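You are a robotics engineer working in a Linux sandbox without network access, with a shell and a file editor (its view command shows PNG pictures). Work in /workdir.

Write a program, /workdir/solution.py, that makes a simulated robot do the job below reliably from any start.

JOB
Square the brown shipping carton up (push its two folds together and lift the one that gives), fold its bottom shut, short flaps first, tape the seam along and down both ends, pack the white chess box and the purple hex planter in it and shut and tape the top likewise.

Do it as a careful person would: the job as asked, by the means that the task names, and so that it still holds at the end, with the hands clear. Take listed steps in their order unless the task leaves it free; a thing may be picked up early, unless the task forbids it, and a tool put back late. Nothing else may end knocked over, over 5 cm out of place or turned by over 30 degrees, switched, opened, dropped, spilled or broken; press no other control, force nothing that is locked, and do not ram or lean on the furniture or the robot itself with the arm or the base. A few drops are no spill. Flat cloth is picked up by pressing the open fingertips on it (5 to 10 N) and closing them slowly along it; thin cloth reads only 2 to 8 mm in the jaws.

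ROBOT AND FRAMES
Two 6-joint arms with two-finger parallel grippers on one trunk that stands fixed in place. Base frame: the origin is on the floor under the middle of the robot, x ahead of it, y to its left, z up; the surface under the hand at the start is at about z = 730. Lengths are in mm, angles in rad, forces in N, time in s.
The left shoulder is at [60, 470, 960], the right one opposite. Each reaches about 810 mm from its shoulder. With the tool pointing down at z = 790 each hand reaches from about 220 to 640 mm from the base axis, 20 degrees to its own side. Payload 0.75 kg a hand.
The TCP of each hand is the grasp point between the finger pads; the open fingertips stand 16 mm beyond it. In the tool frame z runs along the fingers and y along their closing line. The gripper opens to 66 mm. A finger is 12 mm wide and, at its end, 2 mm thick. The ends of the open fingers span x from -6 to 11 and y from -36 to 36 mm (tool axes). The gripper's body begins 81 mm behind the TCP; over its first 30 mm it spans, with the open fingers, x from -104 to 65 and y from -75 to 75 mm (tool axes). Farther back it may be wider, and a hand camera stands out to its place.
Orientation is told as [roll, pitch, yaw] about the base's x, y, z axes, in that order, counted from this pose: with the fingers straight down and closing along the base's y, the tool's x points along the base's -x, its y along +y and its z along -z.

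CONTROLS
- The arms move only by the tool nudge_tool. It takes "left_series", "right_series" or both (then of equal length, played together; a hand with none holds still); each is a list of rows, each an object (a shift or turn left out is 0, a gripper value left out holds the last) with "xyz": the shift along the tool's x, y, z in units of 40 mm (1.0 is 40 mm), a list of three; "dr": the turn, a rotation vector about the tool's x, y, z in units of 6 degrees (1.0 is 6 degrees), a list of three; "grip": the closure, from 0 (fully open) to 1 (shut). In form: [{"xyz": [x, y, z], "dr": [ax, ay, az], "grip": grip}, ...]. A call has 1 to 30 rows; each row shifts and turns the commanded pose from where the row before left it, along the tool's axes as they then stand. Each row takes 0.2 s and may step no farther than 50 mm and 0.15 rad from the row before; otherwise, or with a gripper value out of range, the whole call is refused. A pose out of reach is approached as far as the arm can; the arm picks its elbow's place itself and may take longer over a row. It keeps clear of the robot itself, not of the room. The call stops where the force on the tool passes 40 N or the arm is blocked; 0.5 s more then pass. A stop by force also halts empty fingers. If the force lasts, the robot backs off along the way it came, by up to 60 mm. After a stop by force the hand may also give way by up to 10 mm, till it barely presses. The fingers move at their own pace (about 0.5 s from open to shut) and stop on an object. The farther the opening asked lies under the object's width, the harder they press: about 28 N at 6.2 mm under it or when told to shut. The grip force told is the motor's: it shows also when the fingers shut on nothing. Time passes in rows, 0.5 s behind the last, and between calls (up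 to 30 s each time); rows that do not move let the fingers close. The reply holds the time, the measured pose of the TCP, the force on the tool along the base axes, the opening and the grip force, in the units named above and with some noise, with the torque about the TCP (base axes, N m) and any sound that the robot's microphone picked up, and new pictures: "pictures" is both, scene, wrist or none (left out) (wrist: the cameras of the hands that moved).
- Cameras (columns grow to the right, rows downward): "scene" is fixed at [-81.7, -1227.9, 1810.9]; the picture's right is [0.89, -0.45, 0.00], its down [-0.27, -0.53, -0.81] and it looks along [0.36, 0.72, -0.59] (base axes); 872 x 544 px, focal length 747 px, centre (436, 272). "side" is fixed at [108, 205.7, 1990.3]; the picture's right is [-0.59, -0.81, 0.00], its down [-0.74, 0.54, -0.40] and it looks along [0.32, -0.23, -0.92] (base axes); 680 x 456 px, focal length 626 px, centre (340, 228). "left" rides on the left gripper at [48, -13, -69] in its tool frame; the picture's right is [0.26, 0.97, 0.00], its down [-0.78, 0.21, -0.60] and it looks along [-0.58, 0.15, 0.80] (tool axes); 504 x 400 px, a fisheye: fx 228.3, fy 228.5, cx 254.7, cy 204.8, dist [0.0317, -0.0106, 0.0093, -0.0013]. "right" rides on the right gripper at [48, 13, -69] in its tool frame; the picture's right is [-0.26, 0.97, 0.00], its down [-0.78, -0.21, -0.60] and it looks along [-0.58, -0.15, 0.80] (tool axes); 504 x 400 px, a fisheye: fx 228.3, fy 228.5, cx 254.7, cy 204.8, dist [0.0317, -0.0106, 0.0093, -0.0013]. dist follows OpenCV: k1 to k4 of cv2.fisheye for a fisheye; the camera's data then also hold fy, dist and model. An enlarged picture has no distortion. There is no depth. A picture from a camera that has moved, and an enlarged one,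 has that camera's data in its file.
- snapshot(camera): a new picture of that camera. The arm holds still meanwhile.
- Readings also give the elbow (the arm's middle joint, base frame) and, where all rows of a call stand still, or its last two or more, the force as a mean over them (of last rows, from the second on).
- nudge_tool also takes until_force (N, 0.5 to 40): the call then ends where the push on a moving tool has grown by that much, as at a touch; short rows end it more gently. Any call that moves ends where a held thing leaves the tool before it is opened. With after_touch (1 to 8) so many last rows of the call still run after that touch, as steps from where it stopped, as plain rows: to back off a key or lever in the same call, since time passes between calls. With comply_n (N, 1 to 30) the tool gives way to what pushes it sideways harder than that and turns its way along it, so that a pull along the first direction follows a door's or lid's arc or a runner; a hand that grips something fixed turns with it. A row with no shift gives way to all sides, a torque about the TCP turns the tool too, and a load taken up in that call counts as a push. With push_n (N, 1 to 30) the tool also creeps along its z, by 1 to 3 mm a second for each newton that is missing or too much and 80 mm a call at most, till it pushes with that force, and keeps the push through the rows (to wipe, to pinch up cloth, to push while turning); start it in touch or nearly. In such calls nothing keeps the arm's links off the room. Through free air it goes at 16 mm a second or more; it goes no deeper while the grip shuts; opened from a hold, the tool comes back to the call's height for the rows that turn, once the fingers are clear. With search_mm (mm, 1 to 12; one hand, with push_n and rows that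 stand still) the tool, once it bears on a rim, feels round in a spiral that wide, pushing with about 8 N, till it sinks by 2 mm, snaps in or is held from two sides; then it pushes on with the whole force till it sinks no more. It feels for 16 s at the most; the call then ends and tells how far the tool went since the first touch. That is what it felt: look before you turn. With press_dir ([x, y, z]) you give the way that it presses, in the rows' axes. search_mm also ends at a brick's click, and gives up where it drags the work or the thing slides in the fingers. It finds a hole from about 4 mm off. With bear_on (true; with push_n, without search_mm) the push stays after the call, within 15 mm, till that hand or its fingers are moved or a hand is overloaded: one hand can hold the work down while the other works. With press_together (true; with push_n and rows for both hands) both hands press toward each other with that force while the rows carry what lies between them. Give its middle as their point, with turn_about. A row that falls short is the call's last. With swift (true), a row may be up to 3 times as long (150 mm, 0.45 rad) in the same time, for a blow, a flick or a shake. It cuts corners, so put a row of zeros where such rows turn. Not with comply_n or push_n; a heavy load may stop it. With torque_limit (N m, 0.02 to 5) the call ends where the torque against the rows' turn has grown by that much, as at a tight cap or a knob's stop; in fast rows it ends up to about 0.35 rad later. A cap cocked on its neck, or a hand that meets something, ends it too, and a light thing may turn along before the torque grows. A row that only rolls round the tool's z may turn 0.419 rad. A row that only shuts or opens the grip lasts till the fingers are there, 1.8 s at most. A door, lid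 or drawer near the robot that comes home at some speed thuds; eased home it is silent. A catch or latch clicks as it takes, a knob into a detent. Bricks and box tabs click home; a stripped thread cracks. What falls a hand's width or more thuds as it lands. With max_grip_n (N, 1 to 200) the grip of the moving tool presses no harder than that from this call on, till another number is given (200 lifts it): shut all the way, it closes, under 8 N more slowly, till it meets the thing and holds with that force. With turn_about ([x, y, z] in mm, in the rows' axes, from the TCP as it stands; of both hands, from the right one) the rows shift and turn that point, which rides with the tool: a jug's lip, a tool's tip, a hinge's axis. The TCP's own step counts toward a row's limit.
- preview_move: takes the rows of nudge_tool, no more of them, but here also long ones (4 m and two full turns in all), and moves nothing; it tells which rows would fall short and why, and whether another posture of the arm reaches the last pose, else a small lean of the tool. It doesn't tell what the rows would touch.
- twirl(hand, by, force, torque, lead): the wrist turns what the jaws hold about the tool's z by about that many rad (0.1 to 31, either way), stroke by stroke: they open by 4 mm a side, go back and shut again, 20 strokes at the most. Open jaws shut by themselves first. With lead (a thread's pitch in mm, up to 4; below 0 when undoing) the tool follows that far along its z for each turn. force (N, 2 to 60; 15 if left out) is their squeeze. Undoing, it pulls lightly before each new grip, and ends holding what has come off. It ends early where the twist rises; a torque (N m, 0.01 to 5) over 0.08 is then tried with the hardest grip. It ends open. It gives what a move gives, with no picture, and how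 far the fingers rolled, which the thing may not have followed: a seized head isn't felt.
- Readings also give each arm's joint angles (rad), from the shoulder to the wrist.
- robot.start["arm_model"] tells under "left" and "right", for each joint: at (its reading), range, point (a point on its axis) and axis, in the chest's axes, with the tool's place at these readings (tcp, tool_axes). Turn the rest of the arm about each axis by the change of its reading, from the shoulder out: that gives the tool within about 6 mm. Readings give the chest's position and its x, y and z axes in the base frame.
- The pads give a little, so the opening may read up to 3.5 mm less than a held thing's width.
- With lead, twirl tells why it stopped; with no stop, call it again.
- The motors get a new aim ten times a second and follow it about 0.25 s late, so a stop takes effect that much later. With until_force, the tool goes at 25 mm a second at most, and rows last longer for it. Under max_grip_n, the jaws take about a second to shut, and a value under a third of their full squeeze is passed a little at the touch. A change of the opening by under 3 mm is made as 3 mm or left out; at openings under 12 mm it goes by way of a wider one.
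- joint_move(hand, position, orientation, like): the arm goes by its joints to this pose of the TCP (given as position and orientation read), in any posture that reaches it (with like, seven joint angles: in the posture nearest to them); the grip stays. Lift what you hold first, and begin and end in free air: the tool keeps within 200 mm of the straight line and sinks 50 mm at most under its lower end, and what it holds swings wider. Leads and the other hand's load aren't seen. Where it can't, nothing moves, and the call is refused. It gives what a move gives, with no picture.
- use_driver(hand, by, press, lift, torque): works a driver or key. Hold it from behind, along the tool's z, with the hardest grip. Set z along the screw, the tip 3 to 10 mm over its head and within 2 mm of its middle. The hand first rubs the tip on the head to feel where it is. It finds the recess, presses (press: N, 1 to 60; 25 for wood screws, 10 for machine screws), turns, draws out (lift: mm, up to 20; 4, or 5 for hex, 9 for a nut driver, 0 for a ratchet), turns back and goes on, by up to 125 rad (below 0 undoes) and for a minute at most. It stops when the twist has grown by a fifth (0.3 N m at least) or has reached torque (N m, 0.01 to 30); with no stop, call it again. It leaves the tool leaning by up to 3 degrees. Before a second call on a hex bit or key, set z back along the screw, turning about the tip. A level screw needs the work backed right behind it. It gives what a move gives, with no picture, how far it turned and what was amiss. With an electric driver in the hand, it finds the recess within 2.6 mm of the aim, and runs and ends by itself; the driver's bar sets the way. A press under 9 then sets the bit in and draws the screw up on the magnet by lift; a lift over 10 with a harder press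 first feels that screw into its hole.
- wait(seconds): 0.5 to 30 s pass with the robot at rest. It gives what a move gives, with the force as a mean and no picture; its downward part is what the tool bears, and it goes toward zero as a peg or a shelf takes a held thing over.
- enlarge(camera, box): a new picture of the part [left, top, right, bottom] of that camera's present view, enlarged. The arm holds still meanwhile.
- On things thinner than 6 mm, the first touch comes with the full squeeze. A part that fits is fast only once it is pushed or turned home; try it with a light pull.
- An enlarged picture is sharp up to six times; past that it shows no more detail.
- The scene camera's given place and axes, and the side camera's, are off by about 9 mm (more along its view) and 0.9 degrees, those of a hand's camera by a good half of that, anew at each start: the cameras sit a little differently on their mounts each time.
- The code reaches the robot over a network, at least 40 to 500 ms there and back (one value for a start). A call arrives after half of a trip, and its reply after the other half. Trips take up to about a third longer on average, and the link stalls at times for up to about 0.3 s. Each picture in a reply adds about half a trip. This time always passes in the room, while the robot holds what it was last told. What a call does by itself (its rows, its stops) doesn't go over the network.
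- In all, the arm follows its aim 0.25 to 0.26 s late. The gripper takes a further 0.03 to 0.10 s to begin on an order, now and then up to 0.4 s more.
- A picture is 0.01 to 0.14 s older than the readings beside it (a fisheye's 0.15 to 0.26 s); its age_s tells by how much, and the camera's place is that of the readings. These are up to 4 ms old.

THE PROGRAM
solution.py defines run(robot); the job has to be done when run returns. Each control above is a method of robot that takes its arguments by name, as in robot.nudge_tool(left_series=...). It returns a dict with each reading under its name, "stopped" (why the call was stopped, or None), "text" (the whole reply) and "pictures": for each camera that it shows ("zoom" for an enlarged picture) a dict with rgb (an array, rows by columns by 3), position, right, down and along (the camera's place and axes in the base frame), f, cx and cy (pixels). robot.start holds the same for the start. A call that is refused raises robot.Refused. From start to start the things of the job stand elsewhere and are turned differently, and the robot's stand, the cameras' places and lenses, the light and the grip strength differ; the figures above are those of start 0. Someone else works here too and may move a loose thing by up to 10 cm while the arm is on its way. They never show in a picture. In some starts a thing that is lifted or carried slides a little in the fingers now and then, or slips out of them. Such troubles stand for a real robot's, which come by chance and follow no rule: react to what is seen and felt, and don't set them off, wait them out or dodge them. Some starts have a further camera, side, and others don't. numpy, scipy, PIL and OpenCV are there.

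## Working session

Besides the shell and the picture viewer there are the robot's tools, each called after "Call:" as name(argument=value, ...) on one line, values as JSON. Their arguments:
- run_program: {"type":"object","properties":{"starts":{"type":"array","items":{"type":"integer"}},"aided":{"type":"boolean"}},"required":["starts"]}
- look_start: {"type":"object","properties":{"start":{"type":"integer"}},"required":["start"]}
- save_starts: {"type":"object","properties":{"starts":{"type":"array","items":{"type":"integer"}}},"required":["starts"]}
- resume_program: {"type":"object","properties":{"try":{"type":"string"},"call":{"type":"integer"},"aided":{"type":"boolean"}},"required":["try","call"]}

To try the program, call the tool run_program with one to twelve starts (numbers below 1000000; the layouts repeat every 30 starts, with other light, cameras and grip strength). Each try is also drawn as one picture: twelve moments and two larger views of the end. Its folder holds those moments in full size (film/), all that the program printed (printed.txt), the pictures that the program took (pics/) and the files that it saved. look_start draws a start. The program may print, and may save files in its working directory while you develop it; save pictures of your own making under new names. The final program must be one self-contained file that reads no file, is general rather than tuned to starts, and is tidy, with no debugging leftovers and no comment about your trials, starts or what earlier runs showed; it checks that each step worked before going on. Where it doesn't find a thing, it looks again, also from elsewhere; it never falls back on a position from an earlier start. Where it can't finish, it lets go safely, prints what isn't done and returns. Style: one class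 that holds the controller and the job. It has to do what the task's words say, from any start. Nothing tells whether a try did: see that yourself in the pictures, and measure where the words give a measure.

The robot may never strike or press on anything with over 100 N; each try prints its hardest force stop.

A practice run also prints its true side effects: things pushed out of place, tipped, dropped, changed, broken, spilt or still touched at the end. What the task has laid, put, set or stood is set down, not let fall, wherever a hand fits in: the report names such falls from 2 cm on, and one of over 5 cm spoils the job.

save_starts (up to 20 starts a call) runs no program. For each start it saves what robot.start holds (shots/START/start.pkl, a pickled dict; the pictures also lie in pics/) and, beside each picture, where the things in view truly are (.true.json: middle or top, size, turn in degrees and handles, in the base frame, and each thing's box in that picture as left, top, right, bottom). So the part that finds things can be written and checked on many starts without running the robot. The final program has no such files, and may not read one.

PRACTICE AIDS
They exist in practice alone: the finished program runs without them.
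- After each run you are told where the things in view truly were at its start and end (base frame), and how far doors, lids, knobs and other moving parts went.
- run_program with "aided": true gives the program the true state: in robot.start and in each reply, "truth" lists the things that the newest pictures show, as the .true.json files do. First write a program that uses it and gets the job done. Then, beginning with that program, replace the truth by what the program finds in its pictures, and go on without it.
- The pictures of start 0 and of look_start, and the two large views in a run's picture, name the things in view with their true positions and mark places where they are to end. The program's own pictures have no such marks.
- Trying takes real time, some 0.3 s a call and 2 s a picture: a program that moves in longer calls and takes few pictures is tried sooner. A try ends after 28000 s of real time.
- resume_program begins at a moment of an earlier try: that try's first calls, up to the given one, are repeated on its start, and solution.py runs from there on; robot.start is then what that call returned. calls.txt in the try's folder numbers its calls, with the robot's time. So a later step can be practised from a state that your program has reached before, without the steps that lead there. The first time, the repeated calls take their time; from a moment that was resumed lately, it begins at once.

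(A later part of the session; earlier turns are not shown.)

```bash
cd /workdir; cat src/30_survey.py src/40_carry.py
```

```text
    # ------------------------------------------------------------------ the survey

    # Joint angles from which the hands look at the table; they differ enough to tell each joint's error.
    SURVEY = {"left": ((0.96, 0.35, 1.45, -0.64, 1.35, -1.7), (0.86, 0.92, 0.8, -0.08, 0.64, -2.09),
                       (1.3, 0.97, 0.86, -1.24, 0.52, -2.5), (1.27, 0.4, 1.76, -1.21, 0.99, -0.37),
                       (1.27, 0.48, 1.44, 0.44, 0.75, 0.81), (0.75, 0.97, 0.7, 0.83, 1.63, 0.13),
                       (0.61, 0.78, 1.24, 1.18, 1.41, -0.17)),
              "right": ((0.72, 0.89, 0.81, -0.12, 1.36, 2.46), (1.21, 0.01, 2.11, -0.23, 1.37, 0.42),
                        (0.98, 0.11, 2.55, -2.64, 0.78, -1.41), (1.06, 0.84, 1.16, -1.08, 1.62, -1.55),
                        (0.08, 0, 2.31, -0.38, 0.43, -1.54), (-0.02, 0, 2.03, -0.74, 0.66, -2.12),
                        (-0.13, 0.54, 1.63, 0.82, 1.87, -0.18))}
    ERROR_SPREAD = vec(0.02, 0.02, 0.02, 0.05, 0.05, 0.035, 7, 7, 7, 0.01, 0.01, 0.01)
    FLAT_MIDDLE = TABLE + 6.3

    def park(self, hand):
        self.travel(hand, Way(self.SHOULDER[hand] + vec(270, 0, 90), DOWN, 0))

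    def survey(self):
        views = []
        self.park("right")
        for hand in HANDS:
            for q in self.SURVEY[hand]:
                self.travel(hand, Way(*self.forward(hand, vec(q) + self.errors[hand][:6]), 0))
                views.append(self.look(hand))
            self.park(hand)
        return views

    def flat(self, x, y, yaw):
        return Carton(vec(x, y, self.FLAT_MIDDLE), turn(Z, yaw), 2.0, np.zeros((2, 4)))

    def face_slots(self, views, place):
        """Turns a flat's place by half a turn where its dark slots lie on the other side of its middle."""
        flat = self.flat(*place)
        slots = vec([[(side * 35 + x, y, 5) for x in range(-6, 7) for y in (-105, -90, -75, -60, 60, 75, 90, 105)]
                     for side in (-1, 1)])
        depth = np.zeros(2)
        for view in views:
            colours, seen = self.colours([view], flat.p + slots @ flat.R.T)
            light, seen = colours.mean(-1).reshape(2, 13, 8), seen.reshape(2, 13, 8).all(1)
            depth += ((light.max(1) - light.min(1)) * seen).sum(1)
        return place + vec(0, 0, 180 * (depth[1] > depth[0]))

    def calibrate(self, views):
        """Finds the errors of the joints' readings and of the cameras' mounts, and where the flat lies."""
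        own = []
        for hand in HANDS:
            taken = [view for view in views if view.hand == hand]
            mean = SimpleNamespace(**vars(taken[0]))
            mean.colour = np.log(np.mean([np.exp(view.colour) for view in taken], 0))
            self.mask(mean, hand_hides=False)
            own.append(mean)
            self.errors[hand][6:] = self.fit(
                [mean], lambda x: [(self.mount(hand, x), self.fingers(mean.width, self.FINGER))], np.zeros(6),
                self.ERROR_SPREAD[6:], (32, 24, 16, 10, 6, 4)).x
            for view in taken:
                self.mask(view)
            self.learn_tone(hand, taken)

        def stage(x):
            errors, panels = {"left": x[:12], "right": x[12:24]}, self.panels(self.flat(*x[24:]))
            return ([(self.camera(view.hand, view.q, errors[view.hand]), panels) for view in views]
                    + [(self.mount(view.hand, errors[view.hand][6:]), self.fingers(view.width, self.FINGER))
                       for view in own])

        places = self.spot("carton", views)
        if not places:
            raise Unfinished("the flat carton isn't to be seen")
        place = places[0]
        for reaches, slack in (((48, 40, 32, 24, 16, 10, 6), vec([1] * 6 + [0.1] * 6)), ((8, 6, 4, 3, 3), 1)):
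            spread = np.concatenate([self.ERROR_SPREAD * slack, self.ERROR_SPREAD * slack, (40, 40, 15)])
            found = self.fit(views + own, stage, np.concatenate([*self.errors.values(), place]), spread, reaches)
            self.errors = {"left": found.x[:12], "right": found.x[12:24]}
            place = self.face_slots(views, found.x[24:])
        for hand in HANDS:
            self.goal[hand] = Way(*self.pose(hand))
        return self.flat(*place), found

    def take_stock(self):
        """Looks the table over, calibrates the arms and finds the things."""
        self.anchor()
        self.things = {"back of the table": [Part(block(300, 540, 280), vec(785, -215, TABLE + 140), np.eye(3), None)],
                       "unseen things": [Part(block(900, 1800, 60), vec(450, 0, TABLE + 30), np.eye(3), None)]}
        for _ in range(3):
            views = self.survey()
            flat, found = self.calibrate(views)
            if found.share > 0.8 and found.shares.min() > 0.55:
                break
        else:
            raise Unfinished("the pictures of the flat carton don't agree")
        self.note_carton(flat)
        for name in self.SHAPES:
            if not self.locate(name, views):
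                self.find(name, "left")
        del self.things["unseen things"]

    # ------------------------------------------------------------------ taking and carrying

    # The opening at which the fingers hold each thing, and how hard they may press it.
    HOLDS = {"chess box": (51, 18), "planter": (44, 12), "tape gun": (22, 200)}

    @staticmethod
    def holding(place, grip):
        """The hand's pose for a thing in this place; grip is that pose in the thing's axes."""
        return Way(place.p + place.R @ grip.p, place.R @ grip.R)

    def holds(self, hand, name):
        return abs(self.width(hand) - self.HOLDS[name][0]) < 8

    def take(self, name, hand, grips, ahead):
        """Grasps a thing by the (cost, grip) that best suits it and the places that ahead lists for it."""
        for _ in range(6):
            place = self.places[name]
            plans = []
            for cost, grip in grips:
                way = self.holding(place, grip)
                plans += [(cost + more, [Way(way.p - way.R[:, 2] * 55, way.R, 0), way]
                           + [self.holding(later, grip) for later in places]) for more, places in ahead(place)]
            above, way, *later = self.choose(hand, plans, (name, "table", "carton"))
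            grip = Way((way.p - place.p) @ place.R, place.R.T @ way.R)
            self.travel(hand, above)
            if not self.locate(name, [self.look(hand)], place.p):
                self.find(name, hand)
                continue
            now = self.holding(self.places[name], grip)
            if norm(now.p - way.p) > 15 or norm(twist(now.R.T @ way.R)) > 0.15:
                continue
            self.move(**{hand: Way(now.p - now.R[:, 2] * 36, now.R)})
            self.settle(hand)
            if self.move(**{hand: now}, step=12):
                self.grip(hand, 1, self.HOLDS[name][1])
                if self.holds(hand, name):
                    self.bear(name, hand, grip)
                    return grip, later
            self.let_go(hand)
            self.find(name, hand)
        raise Unfinished(f"the {name} can't be grasped")

    def bear(self, name, hand, grip):
        """Notes that a thing now rides with a hand."""
        self.things.pop(name, None)
        balls = []
        for part in self.SHAPES[name]:
            half = part.body.half
            radius, count = np.sort(half)[1] + 3, int(np.ceil(half.max() / np.sort(half)[1]))
            along = part.R[:, half.argmax()] * max(half.max() - radius * 0.7, 0)
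            balls += [(*((part.p + along * share - grip.p) @ grip.R), radius)
                      for share in (np.linspace(-1, 1, count) if count > 1 else [0])]
        self.held[hand] = vec(balls)

    def let_go(self, hand, back=55):
        self.grip(hand, 0)
        self.held[hand], self.load[hand], self.point[hand] = np.zeros((0, 4)), None, self.FINGERTIP
        self.move(**{hand: self.shifted(hand, -self.goal[hand].R[:, 2] * back)}, step=20)

    def clear_table(self):
        """Moves the two things that are to be packed to either side of the room that the hands need."""
        names = sorted(("chess box", "planter"), key=lambda name: self.places[name].p[0])
        spots = dict(zip(names, (vec(290, 195, TABLE), vec(510, 195, TABLE))))
        if norm(self.places[names[1]].p - spots[names[0]]) < norm(self.places[names[0]].p - spots[names[1]]):
            names.reverse()
        for name, other in (names, names[::-1]):
            for _ in range(6):
                place = self.places[name]
                if norm(place.p - spots[name]) < 25 and (name == "planter" or abs(place.R[0, 0]) < 0.3):
                    break
                try:
                    self.shift(name, "left", spots[name], self.places[other].p)
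                except Unfinished:
                    self.park("left")
                    self.shift(name, "right", spots[name], self.places[other].p)
                    self.park("right")
            else:
                raise Unfinished(f"the {name} can't be moved aside")

    def shift(self, name, hand, spot, obstacle):
        """Carries a thing to a spot close above the table; where that is out of reach, a little toward the middle."""
        yaws, offsets = ((0, 180), (0, -30, 30)) if name == "chess box" else (range(0, 360, 60), (0,))
        grips = [(abs(tilt) + 3 * abs(lean) + abs(offset) / 2,
                  Way(vec(offset, 0, 29 + abs(lean) / 3), turn(Z, yaw) @ turn(Y, tilt) @ turn(X, lean) @ DOWN))
                 for yaw in yaws for offset in offsets for tilt in range(-48, 49, 12) for lean in range(-20, 21, 10)]

        def ahead(place):
            across = wrap(90 - heading(place.R[:, 0]), 180)
            turns = (across, across - 180 * np.sign(across)) if name == "chess box" else (0, -40, 40)
            nearer = place.p + 70 * unit(vec(400, 130, TABLE) - place.p)
            for cost, end, by in [(abs(by) / 10, spot, by) for by in turns] + [(300, nearer, 0)]:
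                line = place.p + (end - place.p) * np.linspace(0, 1, 7)[:, None]
                lift = Z * (48 if np.linalg.norm(line[1:] - obstacle, axis=1).min() < 95 else 16)
                yield cost, [*(Way(p + lift, turn(Z, by * k / 6) @ place.R) for k, p in enumerate(line)),
                             Way(end + Z, turn(Z, by) @ place.R)]

        grip, ways = self.take(name, hand, grips, ahead)
        if self.move(**{hand: ways[:-1]}, step=25):
            self.move(**{hand: ways[-1]}, step=10)
        p, R = self.pose(hand)
        self.note(name, (p - R @ grip.R.T @ grip.p) * LEVEL + Z * TABLE, turn(Z, heading(R @ grip.R[0])))
        self.let_go(hand)
        if not self.locate(name, [self.look(hand)], self.places[name].p):
            self.find(name, hand)
```

```bash
cd /workdir; cat src/50_flat.py src/60_flaps.py
```

```text
    # ------------------------------------------------------------------ from flat to standing

    FLAT_PLACE, FLAT_HEADING = vec(412, -165, 0), -90.0

    def see_flat(self):
        views = []
        for side in (vec(-0.2, -0.3, 1), vec(-0.5, 0.2, 1), vec(0.2, -0.6, 1)):
            views.append(self.peek("right", self.carton.p, side, 320))
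            found = self.fit_carton(views, self.carton)
            for place in self.spot("carton", views)[:int(found.share < 0.8)]:
                place[2] -= 180 * round((place[2] - heading(self.carton.R[:, 0])) / 180)
                found = self.fit_carton(views, self.flat(*place))
            if found.share > 0.8 and found.count > 50:
                return self.note_carton(found.carton)
        raise Unfinished("the flat carton isn't to be seen")

    def pressing(self, hand, points):
        """The poses in which shut fingers, leaning no more than they must, pass through these points."""
        out = unit((np.mean(points, 0) - self.SHOULDER[hand]) * LEVEL)
        frames = [(tilt, frame(out * sin(tilt) - Z * cos(tilt), np.cross(Z, out))) for tilt in (12, 20, 28, 36, 44)]
        return self.choose(hand, [(tilt, [self.at_tip(p, R, 1) for p in points]) for tilt, R in frames])

    def slide_flat(self, spots, to, by):
        """Presses on the flat at spots (by hand, from its middle), and so moves it and turns it."""
        middle = self.carton.p * LEVEL + Z * (TABLE + 12)
        ways = {h: self.pressing(h, [middle + (to - middle) * LEVEL * share + turn(Z, by * share) @ spot
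                                     for share in np.linspace(0, 1, 5)]) for h, spot in spots.items()}
        for h, (first, *_) in ways.items():
            self.travel(h, first._replace(p=first.p + Z * 35))
        if self.move(**{h: w[0]._replace(push=-Z * 9) for h, w in ways.items()}, step=12):
            self.move(**{h: [way._replace(push=-Z * 9) for way in w] for h, w in ways.items()}, step=16)
        self.move(**{h: [self.shifted(h, Z * z) for z in (0, 2, 5, 10, 45)] for h in ways})
        self.note_carton(self.flat(*to[:2], heading(self.carton.R[:, 0]) + by))

    def arrange_flat(self):
        """Lays the flat between the hands, its bottom flaps toward the robot."""
        for _ in range(14):
            by, off = wrap(self.FLAT_HEADING - heading(self.carton.R[:, 0])), (self.carton.p - self.FLAT_PLACE) * LEVEL
            if abs(by) < 5 and abs(off[0]) < 15 and abs(off[1]) < 30:
                return
            if abs(by) < 5 or norm(off - Y * 40) > 70:
                self.slide_flat({"right": np.zeros(3)}, self.FLAT_PLACE + Y * 40 * (abs(by) >= 5), 0)
            else:
                stroke = by / np.ceil(abs(by) / 55)
                line = toward(90 - stroke / 2)
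                self.slide_flat({"left": line * 100, "right": line * -80}, self.FLAT_PLACE + Y * 40 * (stroke != by), stroke)
                self.travel("left", Way(vec(400, 150, 920), DOWN))
            self.see_flat()
        raise Unfinished("the flat carton can't be laid straight")

    def see_carton(self, hand, sides, distance=300, angles=(), **freedom):
        """Looks at the carton from these sides, and from more till the pictures agree with one shape and place."""
        views = [self.peek(hand, self.carton.p + Z * 30, side, distance) for side in sides]
        guesses = [self.carton._replace(angle=angle) for angle in angles or [self.carton.angle]]
        best = self.fit_carton(views, guesses[0], **freedom)
        for side in (Z, turn(Z, 60) @ sides[0], turn(Z, -60) @ sides[0], None):
            if best.share > 0.75:
                return self.note_carton(best.carton)
            if side is not None:
                views.append(self.peek(hand, self.carton.p, side, distance + 60))
                points = self.grid(self.carton.p[2] - TABLE)
                card = self.likeness(views, points, self.MARKS["carton"][0]) > 0
                card &= np.linalg.norm(points - self.carton.p, axis=-1) < 300
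                middle = points[card].mean(0) if card.any() else self.carton.p
                best = max((self.fit_carton(views, guess, **freedom, reaches=(40, 32, 24, 16, 10, 6))
                            for guess in [best.carton] + [guess._replace(p=middle) for guess in guesses]),
                           key=lambda found: found.share)
                best = self.fit_carton(views, best.carton, **freedom)
        raise Unfinished("the carton isn't as expected")

    def bar_left_fold(self):
        """Plants the left fingertips on the table beside the left fold."""
        u = self.carton.R[:, 0]
        fold = (self.carton.p - u * (self.LENGTH + self.WIDTH * cos(self.carton.angle)) / 2) * LEVEL + Z * TABLE
        above, near, planted = self.choose("left", [
            (0, [self.at_tip(fold - u * gap + Z * z, frame(u * sin(40) - Z * cos(40), side * u), 1)
                 for gap, z in ((30, 35), (10, 9), (10, 1))]) for side in (1, -1)])
        self.travel("left", above)
        self.move(left=near, step=12)
        self.move(left=planted._replace(push=-Z * 7), step=4)

    def fork(self, crease, angle, tilt, push, out=0, up=0, inner=False):
        """The open right hand at the right fold, with the walls at an angle; its outer fingertip is on the fold."""
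        u = self.carton.R[:, 0]
        R = frame(-u * sin(tilt) - Z * cos(tilt), -u)
        fold = crease + (u * cos(angle) + Z * sin(angle)) * self.WIDTH
        return Way(fold + u * out + Z * up - R @ vec(2.5, 33 if inner else -33, 16), R, 0, push)

    def lift_right_fold(self):
        """Pushes the two folds together and lifts the right one till the walls part; gives the crease below it."""
        u, start = self.carton.R[:, 0], self.carton.angle
        crease = (self.carton.p + u * (self.LENGTH - self.WIDTH * cos(start)) / 2) * LEVEL + Z * (TABLE + self.PLY)
        up, lifted = -2.2 if start < 10 else -8, np.clip(start + 15, 32, 87)

        def span():
            p, R = self.pose("right")
            return p + R @ vec(2.5, -33, 16) - self.tip("left")

        self.travel("right", self.fork(crease, start, 22, None, 22, 30))
        for force in (8, 8, 10, 10, 12, 12) if start < 10 else (2,):
            self.move(right=self.fork(crease, start, 22, None, 22, up), step=10)
            self.settle("right", 0.8)
            self.move(right=[self.fork(crease, start, 22, push, out, up) for push, out in ((None, 4), (-u * force, -6))], step=6)
            self.probe(f"pushed {up:.1f} z{span()[2]+self.tip('left')[2]-TABLE:.1f}")
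            before = norm(span())
            crease = crease + u * ((self.tip("left") - crease) @ u + self.LENGTH + 3)
            self.move(right=[self.fork(crease, start + (lifted - start) * share, 22, -u * force * (1 - share ** 2 / 2), 0, up)
                             for share in (0.25, 0.5, 0.75, 1)], step=5)
            shortened = before - norm(span())
            self.probe(f"lifted {shortened:.1f}")
            if start >= 10 or 6 < shortened < 22:
                return crease + u * ((self.tip("left") - crease) @ u + self.LENGTH + 3), lifted
            if shortened < 14:
                self.move(right=[self.fork(crease, angle, 22, None, out) for angle, out in ((16, 7), (4, 4), (3, 22))], step=12)
            else:
                self.move(right=self.fork(crease, start, 22, None, 22, 30))
            up = max(up + (1.8 if shortened < 14 else -2.2), -6)
        raise Unfinished("the flat carton doesn't open")

    def overfold(self, crease, start):
        """Leads the right fold round till the walls stand square, and presses them on to their stop to set the creases."""
        u = self.carton.R[:, 0]
        self.move(right=[self.fork(crease, angle, min(22, 43 - angle * 0.35), -u * 1.5, 0, -4)
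                         for angle in np.linspace(start, 89, 6)[1:]], step=8)
        self.move(right=self.fork(crease, 89, 6, -Z * 13, -65, self.PLY, inner=True), step=4)
        self.probe("pressed")
        self.move(left=[self.shifted("left", by) for by in (Z * 12, Z * 50 - u * 60, Z * 130 - u * 170)], step=25)
        self.probe("left off")
        self.move(right=[self.fork(crease, angle, 4, -Z * press, -65, self.PLY, inner=True)
                         for angle, press in ((98, 12), (107, 9), (116, 6), (125, 5), (135, 5), (135, 9))], step=10)
        self.probe("over")
        self.call("wait", seconds=4)
        self.move(right=[self.fork(crease, angle, 4, None, -65, self.PLY + up, inner=True)
                         for angle, up in ((134, 0), (122, 2), (110, 6), (100, 14), (95, 50))], step=12)
        self.probe("released")
        self.note_carton(self.rested(self.carton._replace(p=crease - u * self.LENGTH / 2, angle=86.0)))

    def square(self):
        for _ in range(6):
            self.bar_left_fold()
            astray = self.tip("left")[1] - self.FLAT_PLACE[1] - 190
            if astray > 45:
                self.move(left=[self.shifted("left", Z * 8), self.shifted("left", Z * 8 - Y * astray),
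                                self.shifted("left", Z * 130)], step=15)
                self.note_carton(self.carton._replace(p=self.carton.p - Y * (astray - 10)))
            else:
                self.overfold(*self.lift_right_fold())
            self.see_carton("right", [vec(-1, -0.2, 0.8), vec(-0.2, -0.6, 1)], angles=(self.carton.angle, 60, 30), angle=15)
            if self.carton.angle > 85:
                return
        raise Unfinished("the carton doesn't stay square")

    WORK_PLACE, WORK_HEADING = vec(350, -125, 0), -42.0

    def stand_up(self):
        """Pinches the upper wall through the near opening, and stands the tube on its far flaps."""
        tube = self.carton
        u, v, _ = tube.R.T
        edge = self.hinges(tube)[3][0] - v * 120.5

        def hook(inward, height, tilt):
            along, up = v * cos(tilt) - Z * sin(tilt), v * sin(tilt) + Z * cos(tilt)
            return Way(edge + v * inward + Z * height - along * 16 + up * 33, frame(along, -up), 0)

        def raised(share, height):
            M = turn(Z, wrap(self.WORK_HEADING - heading(u)) * max(0, 2 * share - 1)) @ turn(-u, 90 * min(1, 2 * share))
            return self.rested(tube._replace(p=tube.p + (self.WORK_PLACE - tube.p) * share, R=M @ tube.R), height)

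        grip = Way((edge + v * 72 - tube.p) @ tube.R, tube.R.T @ frame(v, -Z))
        self.travel("right", hook(-20, 60, 46))
        self.move(right=hook(-20, -22, 40), step=20)
        self.settle("right")
        self.move(right=[hook(10, -25, 34), hook(45, -26, 24), hook(80, -25, 14)], step=15)
        self.grip("right", 1)
        self.probe("pinched")
        self.move(right=[self.holding(raised(share, 26), grip) for share in np.linspace(0.1, 1, 19)], step=25)
        self.probe("raised")
        self.move(right=self.holding(raised(1, -1), grip), step=8)
        self.grip("right", 0.6)
        self.move(right=self.shifted("right", Z * 120))
        self.note_carton(raised(1, 0))

    # ------------------------------------------------------------------ the flaps

    def upper_end(self):
        return int(self.carton.R[2, 1] > 0)

    def rim(self):
        """The middle of the standing carton's rim, and the ways along its seam (to the left) and across it."""
        along = self.carton.R[:, 0] * np.sign(self.carton.R[:, 0] @ toward(125))
        return self.carton.p + Z * 50.5, along, np.cross(along, Z)

    def expect(self, wall, angle):
        flaps = self.carton.flaps.copy()
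        flaps[self.upper_end(), wall] = angle
        self.note_carton(self.carton._replace(flaps=flaps))

    def see_standing(self, hand="right", doubt=6):
        """Updates the standing carton's place, squareness and upper flaps."""
        _, along, across = self.rim()
        flaps = np.full((2, 4), 0.5)
        flaps[self.upper_end()] = doubt
        near = unit((self.SHOULDER[hand] - self.carton.p) * LEVEL)
        self.see_carton(hand, [Z + 0.7 * turn(Z, bearing) @ near for bearing in (-40, 50)], 290, angle=4, flaps=flaps)

    def fold(self, wall, path):
        """Runs a finger's back over a flap's edge and follows it inward.

        The path gives that finger's tip: how far inward of and above the crease, its tilt, the grip's closure,
        and the force with which it presses down so that the carton doesn't slide.
        """
        middle, out, _, half = self.hinges(self.carton)[wall]
        crease = middle + Z * half - out * self.PLY / 2

        def way(inward, height, tilt, grip, press, side, skew):
            ahead = turn(Z, skew) @ out
            along, across = ahead * sin(tilt) - Z * cos(tilt), -ahead * cos(tilt) - Z * sin(tilt)
            return self.at_tip(crease - out * inward + Z * height - across * 33 * (1 - grip), frame(along, side * across),
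                               grip, -Z * press)

        skews = (0,) if wall < 2 else range(-45, 46, 15)
        ways = self.choose("right", [(abs(skew) / 3, [way(*step, side, skew) for step in path])
                                     for side in (1, -1) for skew in skews])
        self.travel("right", ways[0]._replace(p=ways[0].p + Z * 25))
        self.move(right=ways[0], step=15)
        self.settle("right")
        self.move(right=ways[1:], step=10)
        self.probe(f"folded {wall}")

    def fold_short_flap(self, wall):
        """Folds a short flap in and pinches it against its wall, so that it springs back no farther than level."""
        self.fold(wall, [(-42, 68, 45, 0, 0), (-39, 60, 45, 0, 9), (-28, 55, 45, 0, 8), (-8, 47, 45, 0, 4),
                         (16, 38, 45, 0, 3), (36, 22, 38, 0, 2), (45, 5, 22, 0, 2), (40, -10, 8, 0, 2), (32, -22, 0, 0, 2),
                         (20, -22, 0, 0.45, 0), (8, -22, 0, 0.75, 0), (5, -22, 0, 1, 0)])
        self.grip("right", 0.5)
        self.move(right=self.shifted("right", Z * 125))
        self.expect(wall, 88)

    def fold_long_flap(self, wall):
        self.fold(wall, [(-42, 68, 46, 0, 0), (-39, 60, 46, 0, 15), (-28, 55, 46, 0, 14), (-8, 47, 46, 0, 8),
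                         (14, 38, 45, 0, 6), (30, 24, 35, 0, 6), (43, 11, 25, 0, 6), (48, 2, 18, 0, 7)])
        inward = -self.hinges(self.carton)[wall][1]
        self.move(right=[self.shifted("right", by) for by in (Z * 28 - inward * 4, Z * 75 - inward * 18)], step=20)
        self.expect(wall, 43)

    def fold_flaps(self):
        _, along, across = self.rim()
        outward = [hinge[1] for hinge in self.hinges(self.carton)]
        for wall in sorted((0, 1), key=lambda wall: -outward[wall] @ along):
            self.fold_short_flap(wall)
            self.see_standing()
        self.mark("short")
        for wall in sorted((2, 3), key=lambda wall: outward[wall] @ across):
            self.fold_long_flap(wall)
            self.see_standing()
```

```bash
cd /workdir; cat dev/hook.py; cat tests/t.py; cat tools/build tools/l; cat dev/gun.py; cat dev/steps.py | head -150
```

```text
# ---- development only
import sys, os, json, pickle, time, copy, glob, traceback
sys.path.insert(0,'/workdir/dev')
import lib as L
from lib import I, log, A
np.set_printoptions(precision=2, suppress=True, linewidth=200)
def pack(o):
    if isinstance(o,tuple) and hasattr(o,'_fields'): return ('#'+type(o).__name__,[pack(x) for x in o])
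    if isinstance(o,dict): return {k:pack(v) for k,v in o.items()}
    if isinstance(o,list): return [pack(x) for x in o]
    return copy.deepcopy(o)
def unpack(o):
    if isinstance(o,tuple) and len(o)==2 and isinstance(o[0],str) and o[0][0]=='#': return globals()[o[0][1:]](*map(unpack,o[1]))
    if isinstance(o,dict): return {k:unpack(v) for k,v in o.items()}
    if isinstance(o,list): return [unpack(x) for x in o]
    return o
class Dev(CartonPacker):
    SKIP=('robot','reading','truth','fresh','n','states','t0','tag')
    def __init__(s,robot):
        s.truth={}; s.fresh={}; s.n=0; s.states=[]; s.t0=time.time(); s.absorb(robot.start); s.tag=''
        CartonPacker.__init__(s,robot)
    def restore(s,run,tag=None):
        M=[m for f in glob.glob(f'/workdir/runs/{run}*/marks.pkl') for m in pickle.load(open(f,'rb')) if tag in (None,m[0])]
        t,clock,q,d=min(M,key=lambda m:abs(m[1]-s.reading['clock'])+20*norm(m[2]-np.r_[s.angles('left'),s.angles('right')]))
        s.__dict__.update(unpack(d)); log('restored',t,round(clock-s.reading['clock'],1))
    def mark(s,tag):
        s.states.append((tag,s.reading['clock'],np.r_[s.angles('left'),s.angles('right')],pack({k:v for k,v in s.__dict__.items() if k not in s.SKIP})))
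        pickle.dump(s.states,open('marks.pkl','wb')); log(f"[{s.n} t={s.reading['clock']:.1f}] ==== {tag} (real {time.time()-s.t0:.0f})")
    def absorb(s,r):
        if r.get('truth'):
            s.fresh={L.short(t['name']):t for t in r['truth']}; s.truth.update(s.fresh)
    def call(s,name,**k):
        s.n+=1; r=CartonPacker.call(s,name,**k); s.absorb(r)
        for l in r.get('text','').split('\n'):
            if (l.startswith('heard') and 'rip' not in l) or 'out of reach' in l or 'fell short' in l: log('   ',l[:150],f"t={s.reading['clock']:.1f}")
        if r.get('stopped'): log(f"    STOP t={s.reading['clock']:.1f}",r['stopped'][:110])
        if r.get('pictures'):
            with open('shots.txt','a') as f: print(json.dumps({'n':s.n,'clock':s.reading['clock'],'cams':list(r['pictures']),'pose':{h:[s.reading[h+k] for k in ('_position','_orientation','_width')] for h in HANDS},'q':{h:s.angles(h) for h in HANDS},'errors':s.errors,'truth':r.get('truth')},default=lambda a:np.asarray(a).tolist()),file=f)
        return r
    def box(s): return L.true_box(s.fresh)[:4]
    def theta(s): return L.true_box(s.fresh)[4]
    folds=L.Ctl.angles
    def st(s,tag='',hands=HANDS):
        out=f"[{s.n} t={s.reading['clock']:.1f}] {tag}"
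        for h in hands: out+=f" |{h[0]} p{I(s.pose(h)[0])} lag{I(s.lag(h))} w{s.width(h):.0f}"
        log(out)
    def bs(s,tag,hands=HANDS):
        c,u,v,w=s.box(); s.st(f"{tag} {s.folds()} c{I(c)} u{I(u*100)} v{I(v*100)}",hands)
    FULL={'chess box':'white chess box','planter':'purple hex planter','tape gun':'blue tape gun'}
    off=np.zeros(3)
    def locate(s,name,views,near=None):
        ok=CartonPacker.locate(s,name,views,near); t=s.truth.get(s.FULL[name]); out=f'  locate {name[:5]} {ok}'
        if ok and t:
            P=s.places[name]; p=vec(t['centre'])+(turn(Z,t['yaw'])@vec(35.5,8.5,0) if name=='tape gun' else 0)
            out+=f" at{I(P.p[:2])} err{I((P.p-p-s.off)[:2])} {wrap(heading(P.R[:,0])-t['yaw']+30*(name=='planter'),60 if name=='planter' else 180):.0f}"
        log(out); return ok
    def fit_carton(s,views,guess,*a,**k):
        f=CartonPacker.fit_carton(s,views,guess,*a,**k); K=f.carton; out=f"  carton {f.share:.2f}/{f.count} at{I(K.p)} az{heading(K.R[:,0]):.0f} w{K.angle:.0f} {I(K.flaps[0])}{I(K.flaps[1])}"
        if s.fresh:
            p,u,v,w=s.box(); out+=f" err{I(K.p-p-s.off)} {wrap(heading(K.R[:,0])-heading(u)):.1f} true {s.folds()}"+(f" tilt{np.degrees(np.arccos(np.abs(vec(u[2],v[2],w[2])).max())):.0f}" if np.abs(vec(u[2],v[2],w[2])).max()<.999 else '')
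        s.fits=getattr(s,'fits',0)+1; s.lastfit=out; return f
    def note_carton(s,K):
        CartonPacker.note_carton(s,K)
        if getattr(s,'fits',0): log(s.lastfit+(f' ({s.fits} fits)' if s.fits>1 else '')); s.fits=0
    def probe(s,tag,hand='right'):
        s.call('snapshot',camera='scene'); s.bs(tag)
    def take_stock(s):
        CartonPacker.take_stock(s); s.off=(s.carton.p-L.true_box(s.truth)[0])*LEVEL; log('offset',s.off)
START=int(__import__('re').findall(r'start(\d+)',os.getcwd()+' start0')[0])
def run(robot):
    s=Dev(robot)
    try: test(s)
    except Exception: log(''.join(l for l in traceback.format_exc().splitlines(1) if '~~' not in l and '^^' not in l)[-330:],getattr(s,'lastfit',''))
    log(f"[{s.n} t={s.reading['clock']:.1f}] end (real {time.time()-s.t0:.0f})")
def test(c):
    c.take_stock(); c.mark('surveyed')
    c.clear_table(); c.mark('cleared')
    c.travel("left", Way(vec(400, 150, 920), DOWN)); c.see_flat()
    c.arrange_flat(); c.mark('arranged')
    c.square(); c.mark('square')
    c.stand_up(); c.see_standing(); c.mark('standing')
    c.fold_flaps(); c.mark('folded')
#!/bin/bash
# build [test.py]: the final program, or with the development hook and a test
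cd /workdir
if [ -n "$1" ]; then cat $(ls src/*.py | grep -v 99_) dev/hook.py "$1" > solution.py; else cat src/*.py > solution.py; fi
python3 -c "import ast;ast.parse(open('solution.py').read())" && wc -l solution.py
#!/bin/bash
# short logs, from a mark on: l [mark] [run]
cd /workdir; tools/lgs $2 | awk -v m="==== $1" '/^#/{print; on=(m=="==== ")} index($0,m){on=1} /Error|Traceback|STOP/{if(!on)print} on&&!/^#/{print}' | sed 's/ u([-0-9,]*) v([-0-9,]*)//; s/ B\[[-0?]* [-0?]* [-0?]* [-0?]*\]//; s/ T\[[-0?]* [-0?]* [-0?]* [-0?]*\]//; s/([-012]*,[-012]*,[-012]*,[-012]*)//g' | grep -v "locate.*True" | cut -c1-200
from lib import *
from scipy.optimize import least_squares
GRIP=A(-78,-28,24); ROLLER=A(106,-58,27)
def gunR(n,t,phi):
    gx=np.cos(phi*D)*n+np.sin(phi*D)*t; gy=np.sin(phi*D)*n-np.cos(phi*D)*t
    return np.column_stack([gx,gy,np.cross(gx,gy)])
def gunpose(c,p,n,t,phi):
    r,M=c.hold; R=gunR(n,t,phi)@M.T; return (p-R@r,R)
def roller(c):
    p,R=c.pose('right'); return p+R@c.hold[0]
def gun_true(c):
    g=c.truth['blue tape gun']; G0=c.pose('right')[1]@c.hold[1]; d=A(g['handles'][0])-A(g['centre'])
    def f(w):
        G=Rot.from_rotvec(w).as_matrix()@G0
        return np.r_[G@A(-93.3,-18.4,0)-d,(np.arccos(G[2,2])/D-g['tilt'])*1.5,w*3]
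    G=Rot.from_rotvec(least_squares(f,np.zeros(3)).x).as_matrix()@G0
    return A(g['centre'])+G@(A(35,9.6,-29)+ROLLER),G
def regrip(c):
    r,G=gun_true(c); p,R=c.pose('right'); c.hold=(R.T@(r-p),R.T@G)
def grep(c,tag):
    r,G=gun_true(c); p,R=c.pose('right'); e=rv((R@c.hold[1]).T@G)/D
    c.st(f"{tag} rol{I(r)} dr{I(r-roller(c))} rot{I(e)}{'' if 'blue tape gun' in c.fresh else '?'} lean{np.arcsin(G[2,2])/D:.0f} w{c.last['right_width']:.1f}",['right'])
def pick_gun(c,pre=22):
    c.go(right=(c.cmd['right'][0]*A(1,1,0)+Z*1020,None)); c.go(right=(A(450,-540,1000),R0),joint=True,pictures='wrist')
    g=c.truth['blue tape gun']; G=Rz(g['yaw']*D); hub=A(g['centre'])+G@A(29.7,9.6,0); hub[2]=730
    p=hub+G@GRIP
    def fits(R):
        Q=A([ik('right',p-R[:,2]*k,R) for k in (0,30,60)]); return min(map(margin,Q))>.08 and np.ptp(Q[:,5])<1
    R=next(R for R in (Rz(a*D)@G@Ry(-pre*D)@R0@Rz(np.pi) for a in (0,-2,2,-4,4,-6,6,-9,9)) if fits(R))
    c.hold=(R.T@G@(ROLLER-GRIP),R.T@G); up=p-R[:,2]*60; q=ik('right',up,R); log('pick q',q,ik('right',p,R))
    c.go(right=(*fk('right',A(q[0],q[1]-.22,q[2]-.05,0,.75,np.sign(q[5])*2.9))[:2],.15),joint=True); c.go(right=(up,R),joint=True)
    settle(c,{'right':up},axes=(1,1,0))
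    c.go(right=(c.cmd['right'][0]+R[:,2]*61,None),mm=15)
    c.go(right=(None,None,1),pictures='wrist'); grep(c,'grip')
    sg=np.sign(q[5])
    c.go(right=fk('right',A(q[0],q[1]-.15,q[2]-.05,q[3]*.5,q[4]+.1,sg*min(abs(q[5]),2.85)))[:2],joint=True,mm=12,pictures='wrist'); grep(c,'lifted')
    c.go(right=fk('right',A(-.1,-.05,1.6,0,1.0,sg*2.8))[:2],joint=True,pictures='both'); grep(c,'high'); regrip(c); log('hold',c.hold[0],rv(c.hold[1]))
    return p,R
from clear import *
def to_start(c,o,e):
    """bring the gun from above its home to beside the far end wall"""
    n=np.cross(e,Z); p,R=gunpose(c,o-e*(109+11.5+35)+Z*50,e,Z,-70); q=ik('right',p,R)
    way={'right':[fk('right',A(-.05,-.15,1.6,q[3]*.5,1.2,q[5]))[:2],(p,R)]}; P=c.path(way,joint=True)['right']
    log('transit',path_clear('right',P,c.hold,{'carton':(o-Z*60,A(109,74,64),np.column_stack([e,-n,Z]))},spheres('left',*c.cmd['left'])),q)
    c.go(**way,joint=True,pictures='both')
def roll(c,pts,tag='roll',mm=8):
    """pts: (roller centre, into-surface normal, travel, phi, press)"""
    c.gb=getattr(c,'gb',np.zeros(3))
    for i,(p,n,t,phi,press) in enumerate(pts):
        T=gunpose(c,p+n*press+c.gb,n,t,phi)
        r=c.go(right=T,mm=mm,rad=.08); ro,G=gun_true(c); e=p-ro; gap=e@n
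        c.gb=c.gb+.8*(e-n*gap)+n*(.8*gap if press==0 else max(0,gap-1.5)*.7)
        b=np.cross(n,t); ph=np.degrees(np.arctan2(G[:,0]@t,G[:,0]@n)); cc=c.box()[0]
        c.st(f"{tag}{i} gap{gap:.1f} along{-e@t:.0f} side{-e@b:.0f} phi{ph:.0f} ax({G[:,2]@n/D:.0f},{G[:,2]@t/D:.0f}){'' if 'blue tape gun' in c.fresh else '?'} w{c.last['right_width']:.1f} {c.angles()[:20]} c{I(cc[:2])}",['right'])
        x=[l for l in r['text'].split('\n') if 'sound' in l.lower() or 'hear' in l.lower()]
        if x: log(x)
        if r['stopped']: return False
    return True
def glide(c,pts,tag='g',mm=5,fix=(.5,.6,0),**kw):
    """one call through pts: (roller centre, into-surface normal, travel, phi, press); fix: gains (along, side, normal)"""
    r=c.go(right=[gunpose(c,p+n*press+c.gb,n,t,phi) for p,n,t,phi,press in pts],mm=mm,rad=.06,**kw)
    p,n,t,phi,press=pts[-1]; ro,G=gun_true(c); e=p-ro; b=np.cross(n,t)
    c.gb=c.gb+sum(k*a*(e@a) for k,a in zip(fix,(t,b,n)))
    ph=np.degrees(np.arctan2(G[:,0]@t,G[:,0]@n)); cc=c.box()[0]
    x=[l for l in r['text'].split('\n') if 'heard' in l.lower()]
    c.st(f"{tag} gap{e@n:.1f} along{-e@t:.0f} side{-e@b:.0f} phi{ph:.0f} ax({G[:,2]@n/D:.0f},{G[:,2]@t/D:.0f}){'' if 'blue tape gun' in c.fresh else '?'} w{c.last['right_width']:.1f} {c.angles()[:18]} c{I(cc[:2])}",['right'])
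    return not r['stopped']
def put_gun(c,centre,yaw,pre=22):
    G=Rz(yaw*D); hub=A(centre)+G@A(29.7,9.6,0); hub[2]=730; p=hub+G@GRIP; R=G@Ry(-pre*D)@R0@Rz(np.pi); up=p-R[:,2]*60; q=ik('right',up,R); sg=np.sign(q[5])
    W=[fk('right',A(-.05,-.15,1.6,.35,1.2,c.q('right')[5]))[:2],fk('right',A(-.1,-.05,1.6,0,1.0,sg*2.8))[:2]]
    c.go(right=W,joint=True,pictures='wrist'); grep(c,'high')
    c.go(right=fk('right',A(q[0],q[1]-.15,q[2]-.05,q[3]*.5,q[4]+.1,sg*min(abs(q[5]),2.85)))[:2],joint=True,mm=15); grep(c,'low')
    c.go(right=(p+Z*45,R),joint=True,mm=8); grep(c,'down')
    c.go(right=(p-Z*2,R),mm=8); grep(c,'down')
    c.go(right=(None,None,.2)); c.go(right=(up,R),mm=15); c.go(right=fk('right',A(q[0],q[1]-.22,q[2]-.05,0,.75,sg*2.9))[:2],joint=True,pictures='wrist'); log(c.truth['blue tape gun']['centre'],c.truth['blue tape gun']['yaw'])
from lib import *
def square(c,top=140):
    for tr,hr,lagmax in ((.45,2,20),(.4,3,24),(.45,1,26),(.5,1,22)):
        C,u,v,a0=geo(c); B=C+u*140; Aa=C-u*210
        RL=frame(u*np.sin(.7)-Z*np.cos(.7),-u*np.cos(.7)-Z*np.sin(.7)); RR=frame(-u*np.sin(tr)-Z*np.cos(tr),-v)
        c.go(left=tip(Aa-u*14+Z*40,RL,1),right=tip(B+u*18+Z*40,RR,1))
        c.go(left=tip(Aa-u*14+Z*15,RL,1),right=tip(B+u*18+Z*15,RR,1),mm=15)
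        t=touch(c,('left','right'))
        z0=c.pose('right')[0][2]; P=lambda:c.pose('right')[0]; lag=lambda:(P()-c.cmd['right'][0])@u
        c.go(right=(c.cmd['right'][0]+Z*(8+hr),None))
        o=f"tr{tr}:"
        for k in range(14):
            if lag()>lagmax-3: break
            d=min(9,lagmax-lag())
            c.go(right=(c.cmd['right'][0]-u*d+Z*np.clip((z0+hr-P()[2])*.7,-3,3),None),mm=10); o+=f" {P()[2]-z0:.0f}/{lag():.0f}"
        p0=P().copy(); o+=' | lift'
        for k in range(8):
            c.go(right=(c.cmd['right'][0]-u*np.clip(lagmax-lag(),0,4)+Z*10,None),mm=5); o+=f" ({(p0-P())@u:.0f},{P()[2]-z0:.0f})/{lag():.0f} w{c.theta():.0f}"
            if lag()<8 or c.theta()>15: break
        log(o)
        if c.theta()>5: break
        c.go(left=(c.cmd['left'][0]+Z*20,None),right=[(P()+u*5+Z*5,None),(p0+u*25+Z*30,None)],mm=10)
    arc=lambda a,r=0:(p0+u*((140-r)*np.cos(a*D)-140)+Z*((140-r)*np.sin(a*D)-5),RR)
    for a,r in ((40,6),(60,8),(75,11),(86,15)):
        c.go(right=[arc(a-8,r),arc(a,r)],mm=8); c.bs(f'arc {a}')
    c.go(left=[(c.cmd['left'][0]+Z*12,None),(c.cmd['left'][0]-u*60+Z*50,None),(c.cmd['left'][0]-u*180+Z*120,None)],mm=20); c.bs('left off')
    for a in np.arange(100,top+1,10):
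        c.go(right=arc(a,12),mm=8); c.bs(f'arc {a}')
    c.zoom('side',C+Z*30,200)
    c.go(right=[arc(a,4) for a in np.arange(top-10,94,-10)],mm=10); c.bs('back')
    c.go(right=(c.cmd['right'][0]+u*40+Z*70,None),mm=10); c.bs('off1')
    c.call('wait',seconds=3); c.bs('wait')
def hands_at(mid,u,rho,half,grip=0):
    """both hands on the end walls; u points from the left hand to the right"""
    f=np.cross(Z,u); x=-f*np.cos(rho*D)+Z*np.sin(rho*D); out={}
    for h,s in (('left',1),('right',-1)):
        z=s*u; y=np.cross(z,x); tau=25*D*np.sin(rho*D)
        R=frame(z*np.cos(tau)-x*np.sin(tau),y)
        lead=max((R@A(a,0,16))@z for a in (-6,11))
        out[h]=(mid-z*(half+lead),R,grip)
    return out
def turn(c,cen,u,off,rho0,rho1,ext,end,squeeze=15):
    """cen: middle of the walls; off: grip point from it; ext: corner points from it; end: where the middle goes"""
    mid=cen+off; H=hands_at(mid,u,rho0,109+30)
    c.go(**{h:(c.cmd[h][0]*A(1,1,0)+Z*1000,None) for h in H})
    c.go(**{h:(p+Z*140-R[:,2]*30,R,g) for h,(p,R,g) in H.items()},joint=True)
    c.go(**H); H=hands_at(mid,u,rho0,109+10); c.go(**H,mm=10); settle(c,{h:t[0] for h,t in H.items()},tol=2); c.bs('at')
    bias={h:c.cmd[h][0]-H[h][0] for h in H}
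    def go(mid,rho,half): return {h:(p+bias[h],R,g) for h,(p,R,g) in hands_at(mid,u,rho,half).items()}
    c.go(**go(mid,rho0,109-squeeze),mm=6); c.bs('squeezed')
    k=int(abs(rho1-rho0)/7.5); way=[]; ax=np.cross(-np.cross(Z,u),Z)
    for i in range(k+1):
        rho=rho0+(rho1-rho0)*i/k; M=rot(ax,(rho-rho0)*D); p=cen+(end-cen)*i/k
        p[2]=730+28-min((M@e)[2] for e in ext); way.append(go(p+M@off,rho,109-squeeze))
    c.go(**way[0],mm=8); c.bs('up')
    for j in range(1,k+1,4):
        c.go(**{h:[w[h] for w in way[j:j+4]] for h in H},mm=12,rad=.07); c.bs('rolled')
    p[2]-=32
    c.go(**go(p+M@off,rho1,109-squeeze),mm=6); c.bs('down')
    c.go(**go(p+M@off,rho1,109+25),mm=6); c.bs('open')
    c.go(**{h:(t[0]+Z*130,t[1]) for h,t in go(p+M@off,rho1,109+70).items()}); c.bs('clear')
def flip1(c):
    cc,u,v,w=c.box(); u=unit(u*A(1,1,0)); v=np.cross(Z,u)
    turn(c,cc,u,Z*20,0,90,[a*120.5*v+b*74*Z for a in (-1,1) for b in (-1,1)],A(400,-70,0))
def stand(c,end,yaw,sg=1):
    """pinch the upper wall through the near opening and stand the tube on its far flaps"""
    cc,u,v,w=c.box(); u=unit(u*A(1,1,0)); v=np.cross(Z,u); th=c.theta()*D
    edge=cc+72*Z+70*np.cos(th)*u-120.5*v
    def hook(s,h,t):
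        z=v*np.cos(t)-Z*np.sin(t); up=v*np.sin(t)+Z*np.cos(t)
        return (edge+v*s+Z*h-z*16+up*33,frame(z,sg*up),0)
    c.go(right=(c.cmd['right'][0]*A(1,1,0)+Z*1000,None),left=(A(350,250,1050),R0))
    c.go(right=hook(-18,70,.8),joint=True)
    c.go(right=hook(-18,-22,.7),mm=20); settle(c,{'right':hook(-18,-22,.7)[0]},tol=2); c.bs('before')
    bias=c.cmd['right'][0]-hook(-18,-22,.7)[0]
    c.go(right=[(p+bias,R) for p,R,g in (hook(10,-25,.6),hook(45,-26,.42),hook(80,-25,.25))],mm=15); c.bs('in')
    c.go(right=(None,None,1),pictures='wrist'); c.bs('pinched')
    g=edge-cc+v*72; R=frame(v,sg*Z)
    ext=[a*120.5*v+b*74*Z for a in (-1,1) for b in (-1,1)]; way=[]; k=20
    for i in range(2,k+1):
        f=i/k; M=Rz(yaw*D*max(0,f*2-1))@rot(-u,90*D*min(1,f*2)); q=cc+(end-cc)*f
        q[2]=730+30-min((M@e)[2] for e in ext); way.append((q+M@g,M@R))
    for j in range(0,len(way),7): c.go(right=way[j:j+7],mm=25,rad=.14); c.bs('rolled')
    c.go(right=(way[-1][0]-Z*33,None),mm=8); c.bs('down')
    c.go(right=(None,None,.6)); c.go(right=(c.cmd['right'][0]+Z*105,None)); c.bs('clear')
def work(c):
    """middle of the rim, e along the seam toward the near left, n across toward the far left"""
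    cc,u,v,w=c.box(); e=unit(u*A(1,1,0)); e*=np.sign(e@A(-.77,.64,0)); n=np.cross(e,Z)
    return A(cc[0],cc[1],cc[2]+50.5),e,n
def low(p,R,g=1,w=0):
    """TCP pose that puts the lowest edge of the fingertips at p"""
    x=min((-6,11),key=lambda a:(R@A(a,0,0))[2]) if abs(R[2,0])>.05 else 2.5
    return (p-R@A(x,0,16),R,g)
def best(h,p,z,y):
    return max((frame(z,s*y) for s in (1,-1)),key=lambda R:margin(ik(h,p,R)))
def fold(c,h,hinge,d,deep=-22,last=.87):
    """way: (inward, above hinge, tilt, grip) of the inner fingertip; d: inward"""
    def P(s,hh,t,g,sg):
        z=-d*np.sin(t*D)-Z*np.cos(t*D); y=d*np.cos(t*D)-Z*np.sin(t*D)
        return {h:tip(hinge+d*s+Z*hh-y*33*(1-g),frame(z,sg*y),g)}
    way=[(-48,66,45,0),(-28,53,45,0),(-8,47,45,0),(16,38,45,0),(36,22,38,0),(45,5,22,0),(40,-10,8,0),(32,deep,0,0),(20,deep,0,.45),(8,deep,0,.75),(5,deep,0,last)]
    sg=max((1,-1),key=lambda sg:min(margin(ik(h,*P(*w,sg)[h][:2])) for w in way))
    p,R,g=P(*way[0],sg)[h]; c.bias={}
    c.go(**{h:(c.cmd[h][0]*A(1,1,0)+Z*max(c.cmd[h][0][2],p[2]+30),None)})
    c.go(**{h:(p+Z*40,R,g)},joint=True)
    follow(c,[P(*w,sg) for w in way],'fold',again=0)
    c.go(**{h:(None,None,.5)}); c.go(**{h:(c.cmd[h][0]+Z*115,None)}); c.bs('free')
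def short_flaps(c):
    for sg,deep,last in ((1,-22,.87),(-1,-22,1)):
        o,e,n=work(c); fold(c,'right',o+sg*e*105-Z*4,-sg*e,deep,last)
def fold_long(c,h,hinge,d):
    def P(s,hh,t,g,sg,ga):
        k=Rz(ga*D)@d; z=-k*np.sin(t*D)-Z*np.cos(t*D); y=k*np.cos(t*D)-Z*np.sin(t*D)
        return {h:tip(hinge+d*s+Z*hh-y*33*(1-g),frame(z,sg*y),g)}
    way=[(-48,66,46,0),(-28,53,46,0),(-8,47,46,0),(14,38,45,0),(30,24,35,0),(43,11,25,0),(48,2,18,0)]
    sg,ga=max(((sg,ga) for sg in (1,-1) for ga in (0,-15,15,-30,30,-40,40)),key=lambda a:min(.15,min(margin(ik(h,*P(*w,*a)[h][:2])) for w in way))-abs(a[1])*1e-4)
    log('oblique',ga); p,R,g=P(*way[0],sg,ga)[h]; c.bias={}
    c.go(**{h:(c.cmd[h][0]*A(1,1,0)+Z*max(c.cmd[h][0][2],p[2]+10),None)})
    c.go(**{h:(p+Z*22,R,g)},joint=True)
    follow(c,[P(*way[0],sg,ga)],'fold',again=1)
    follow(c,[P(*w,sg,ga) for w in way[1:]],'fold',again=0)
    follow(c,[P(*w,sg,ga) for w in ((44,30,18,0),(30,75,18,0))],'off',again=0)
def long_flaps(c):
    for sg in (-1,1):
        o,e,n=work(c); fold_long(c,'right',o+sg*n*70,-sg*n)
    c.go(right=(c.cmd['right'][0]+Z*30,None)); c.go(right=(A(400,-330,1050),R0),joint=True)
def hold(c):
    o,e,n=work(c); z=-e*np.sin(.65)-Z*np.cos(.65); R=best('left',o,z,n); c.bias={}; o=o+e*15
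    P=lambda h,g=0:{'left':low(o+Z*h,R,g)}
    c.go(**P(90),joint=True)
    follow(c,[P(62)],'hold',again=2,tol=2); follow(c,[P(*w) for w in ((44,0),(34,.21),(22,.42),(12,.48),(3,.5),(0,.5))],'hold',again=0,lim=(18,15,34))
```

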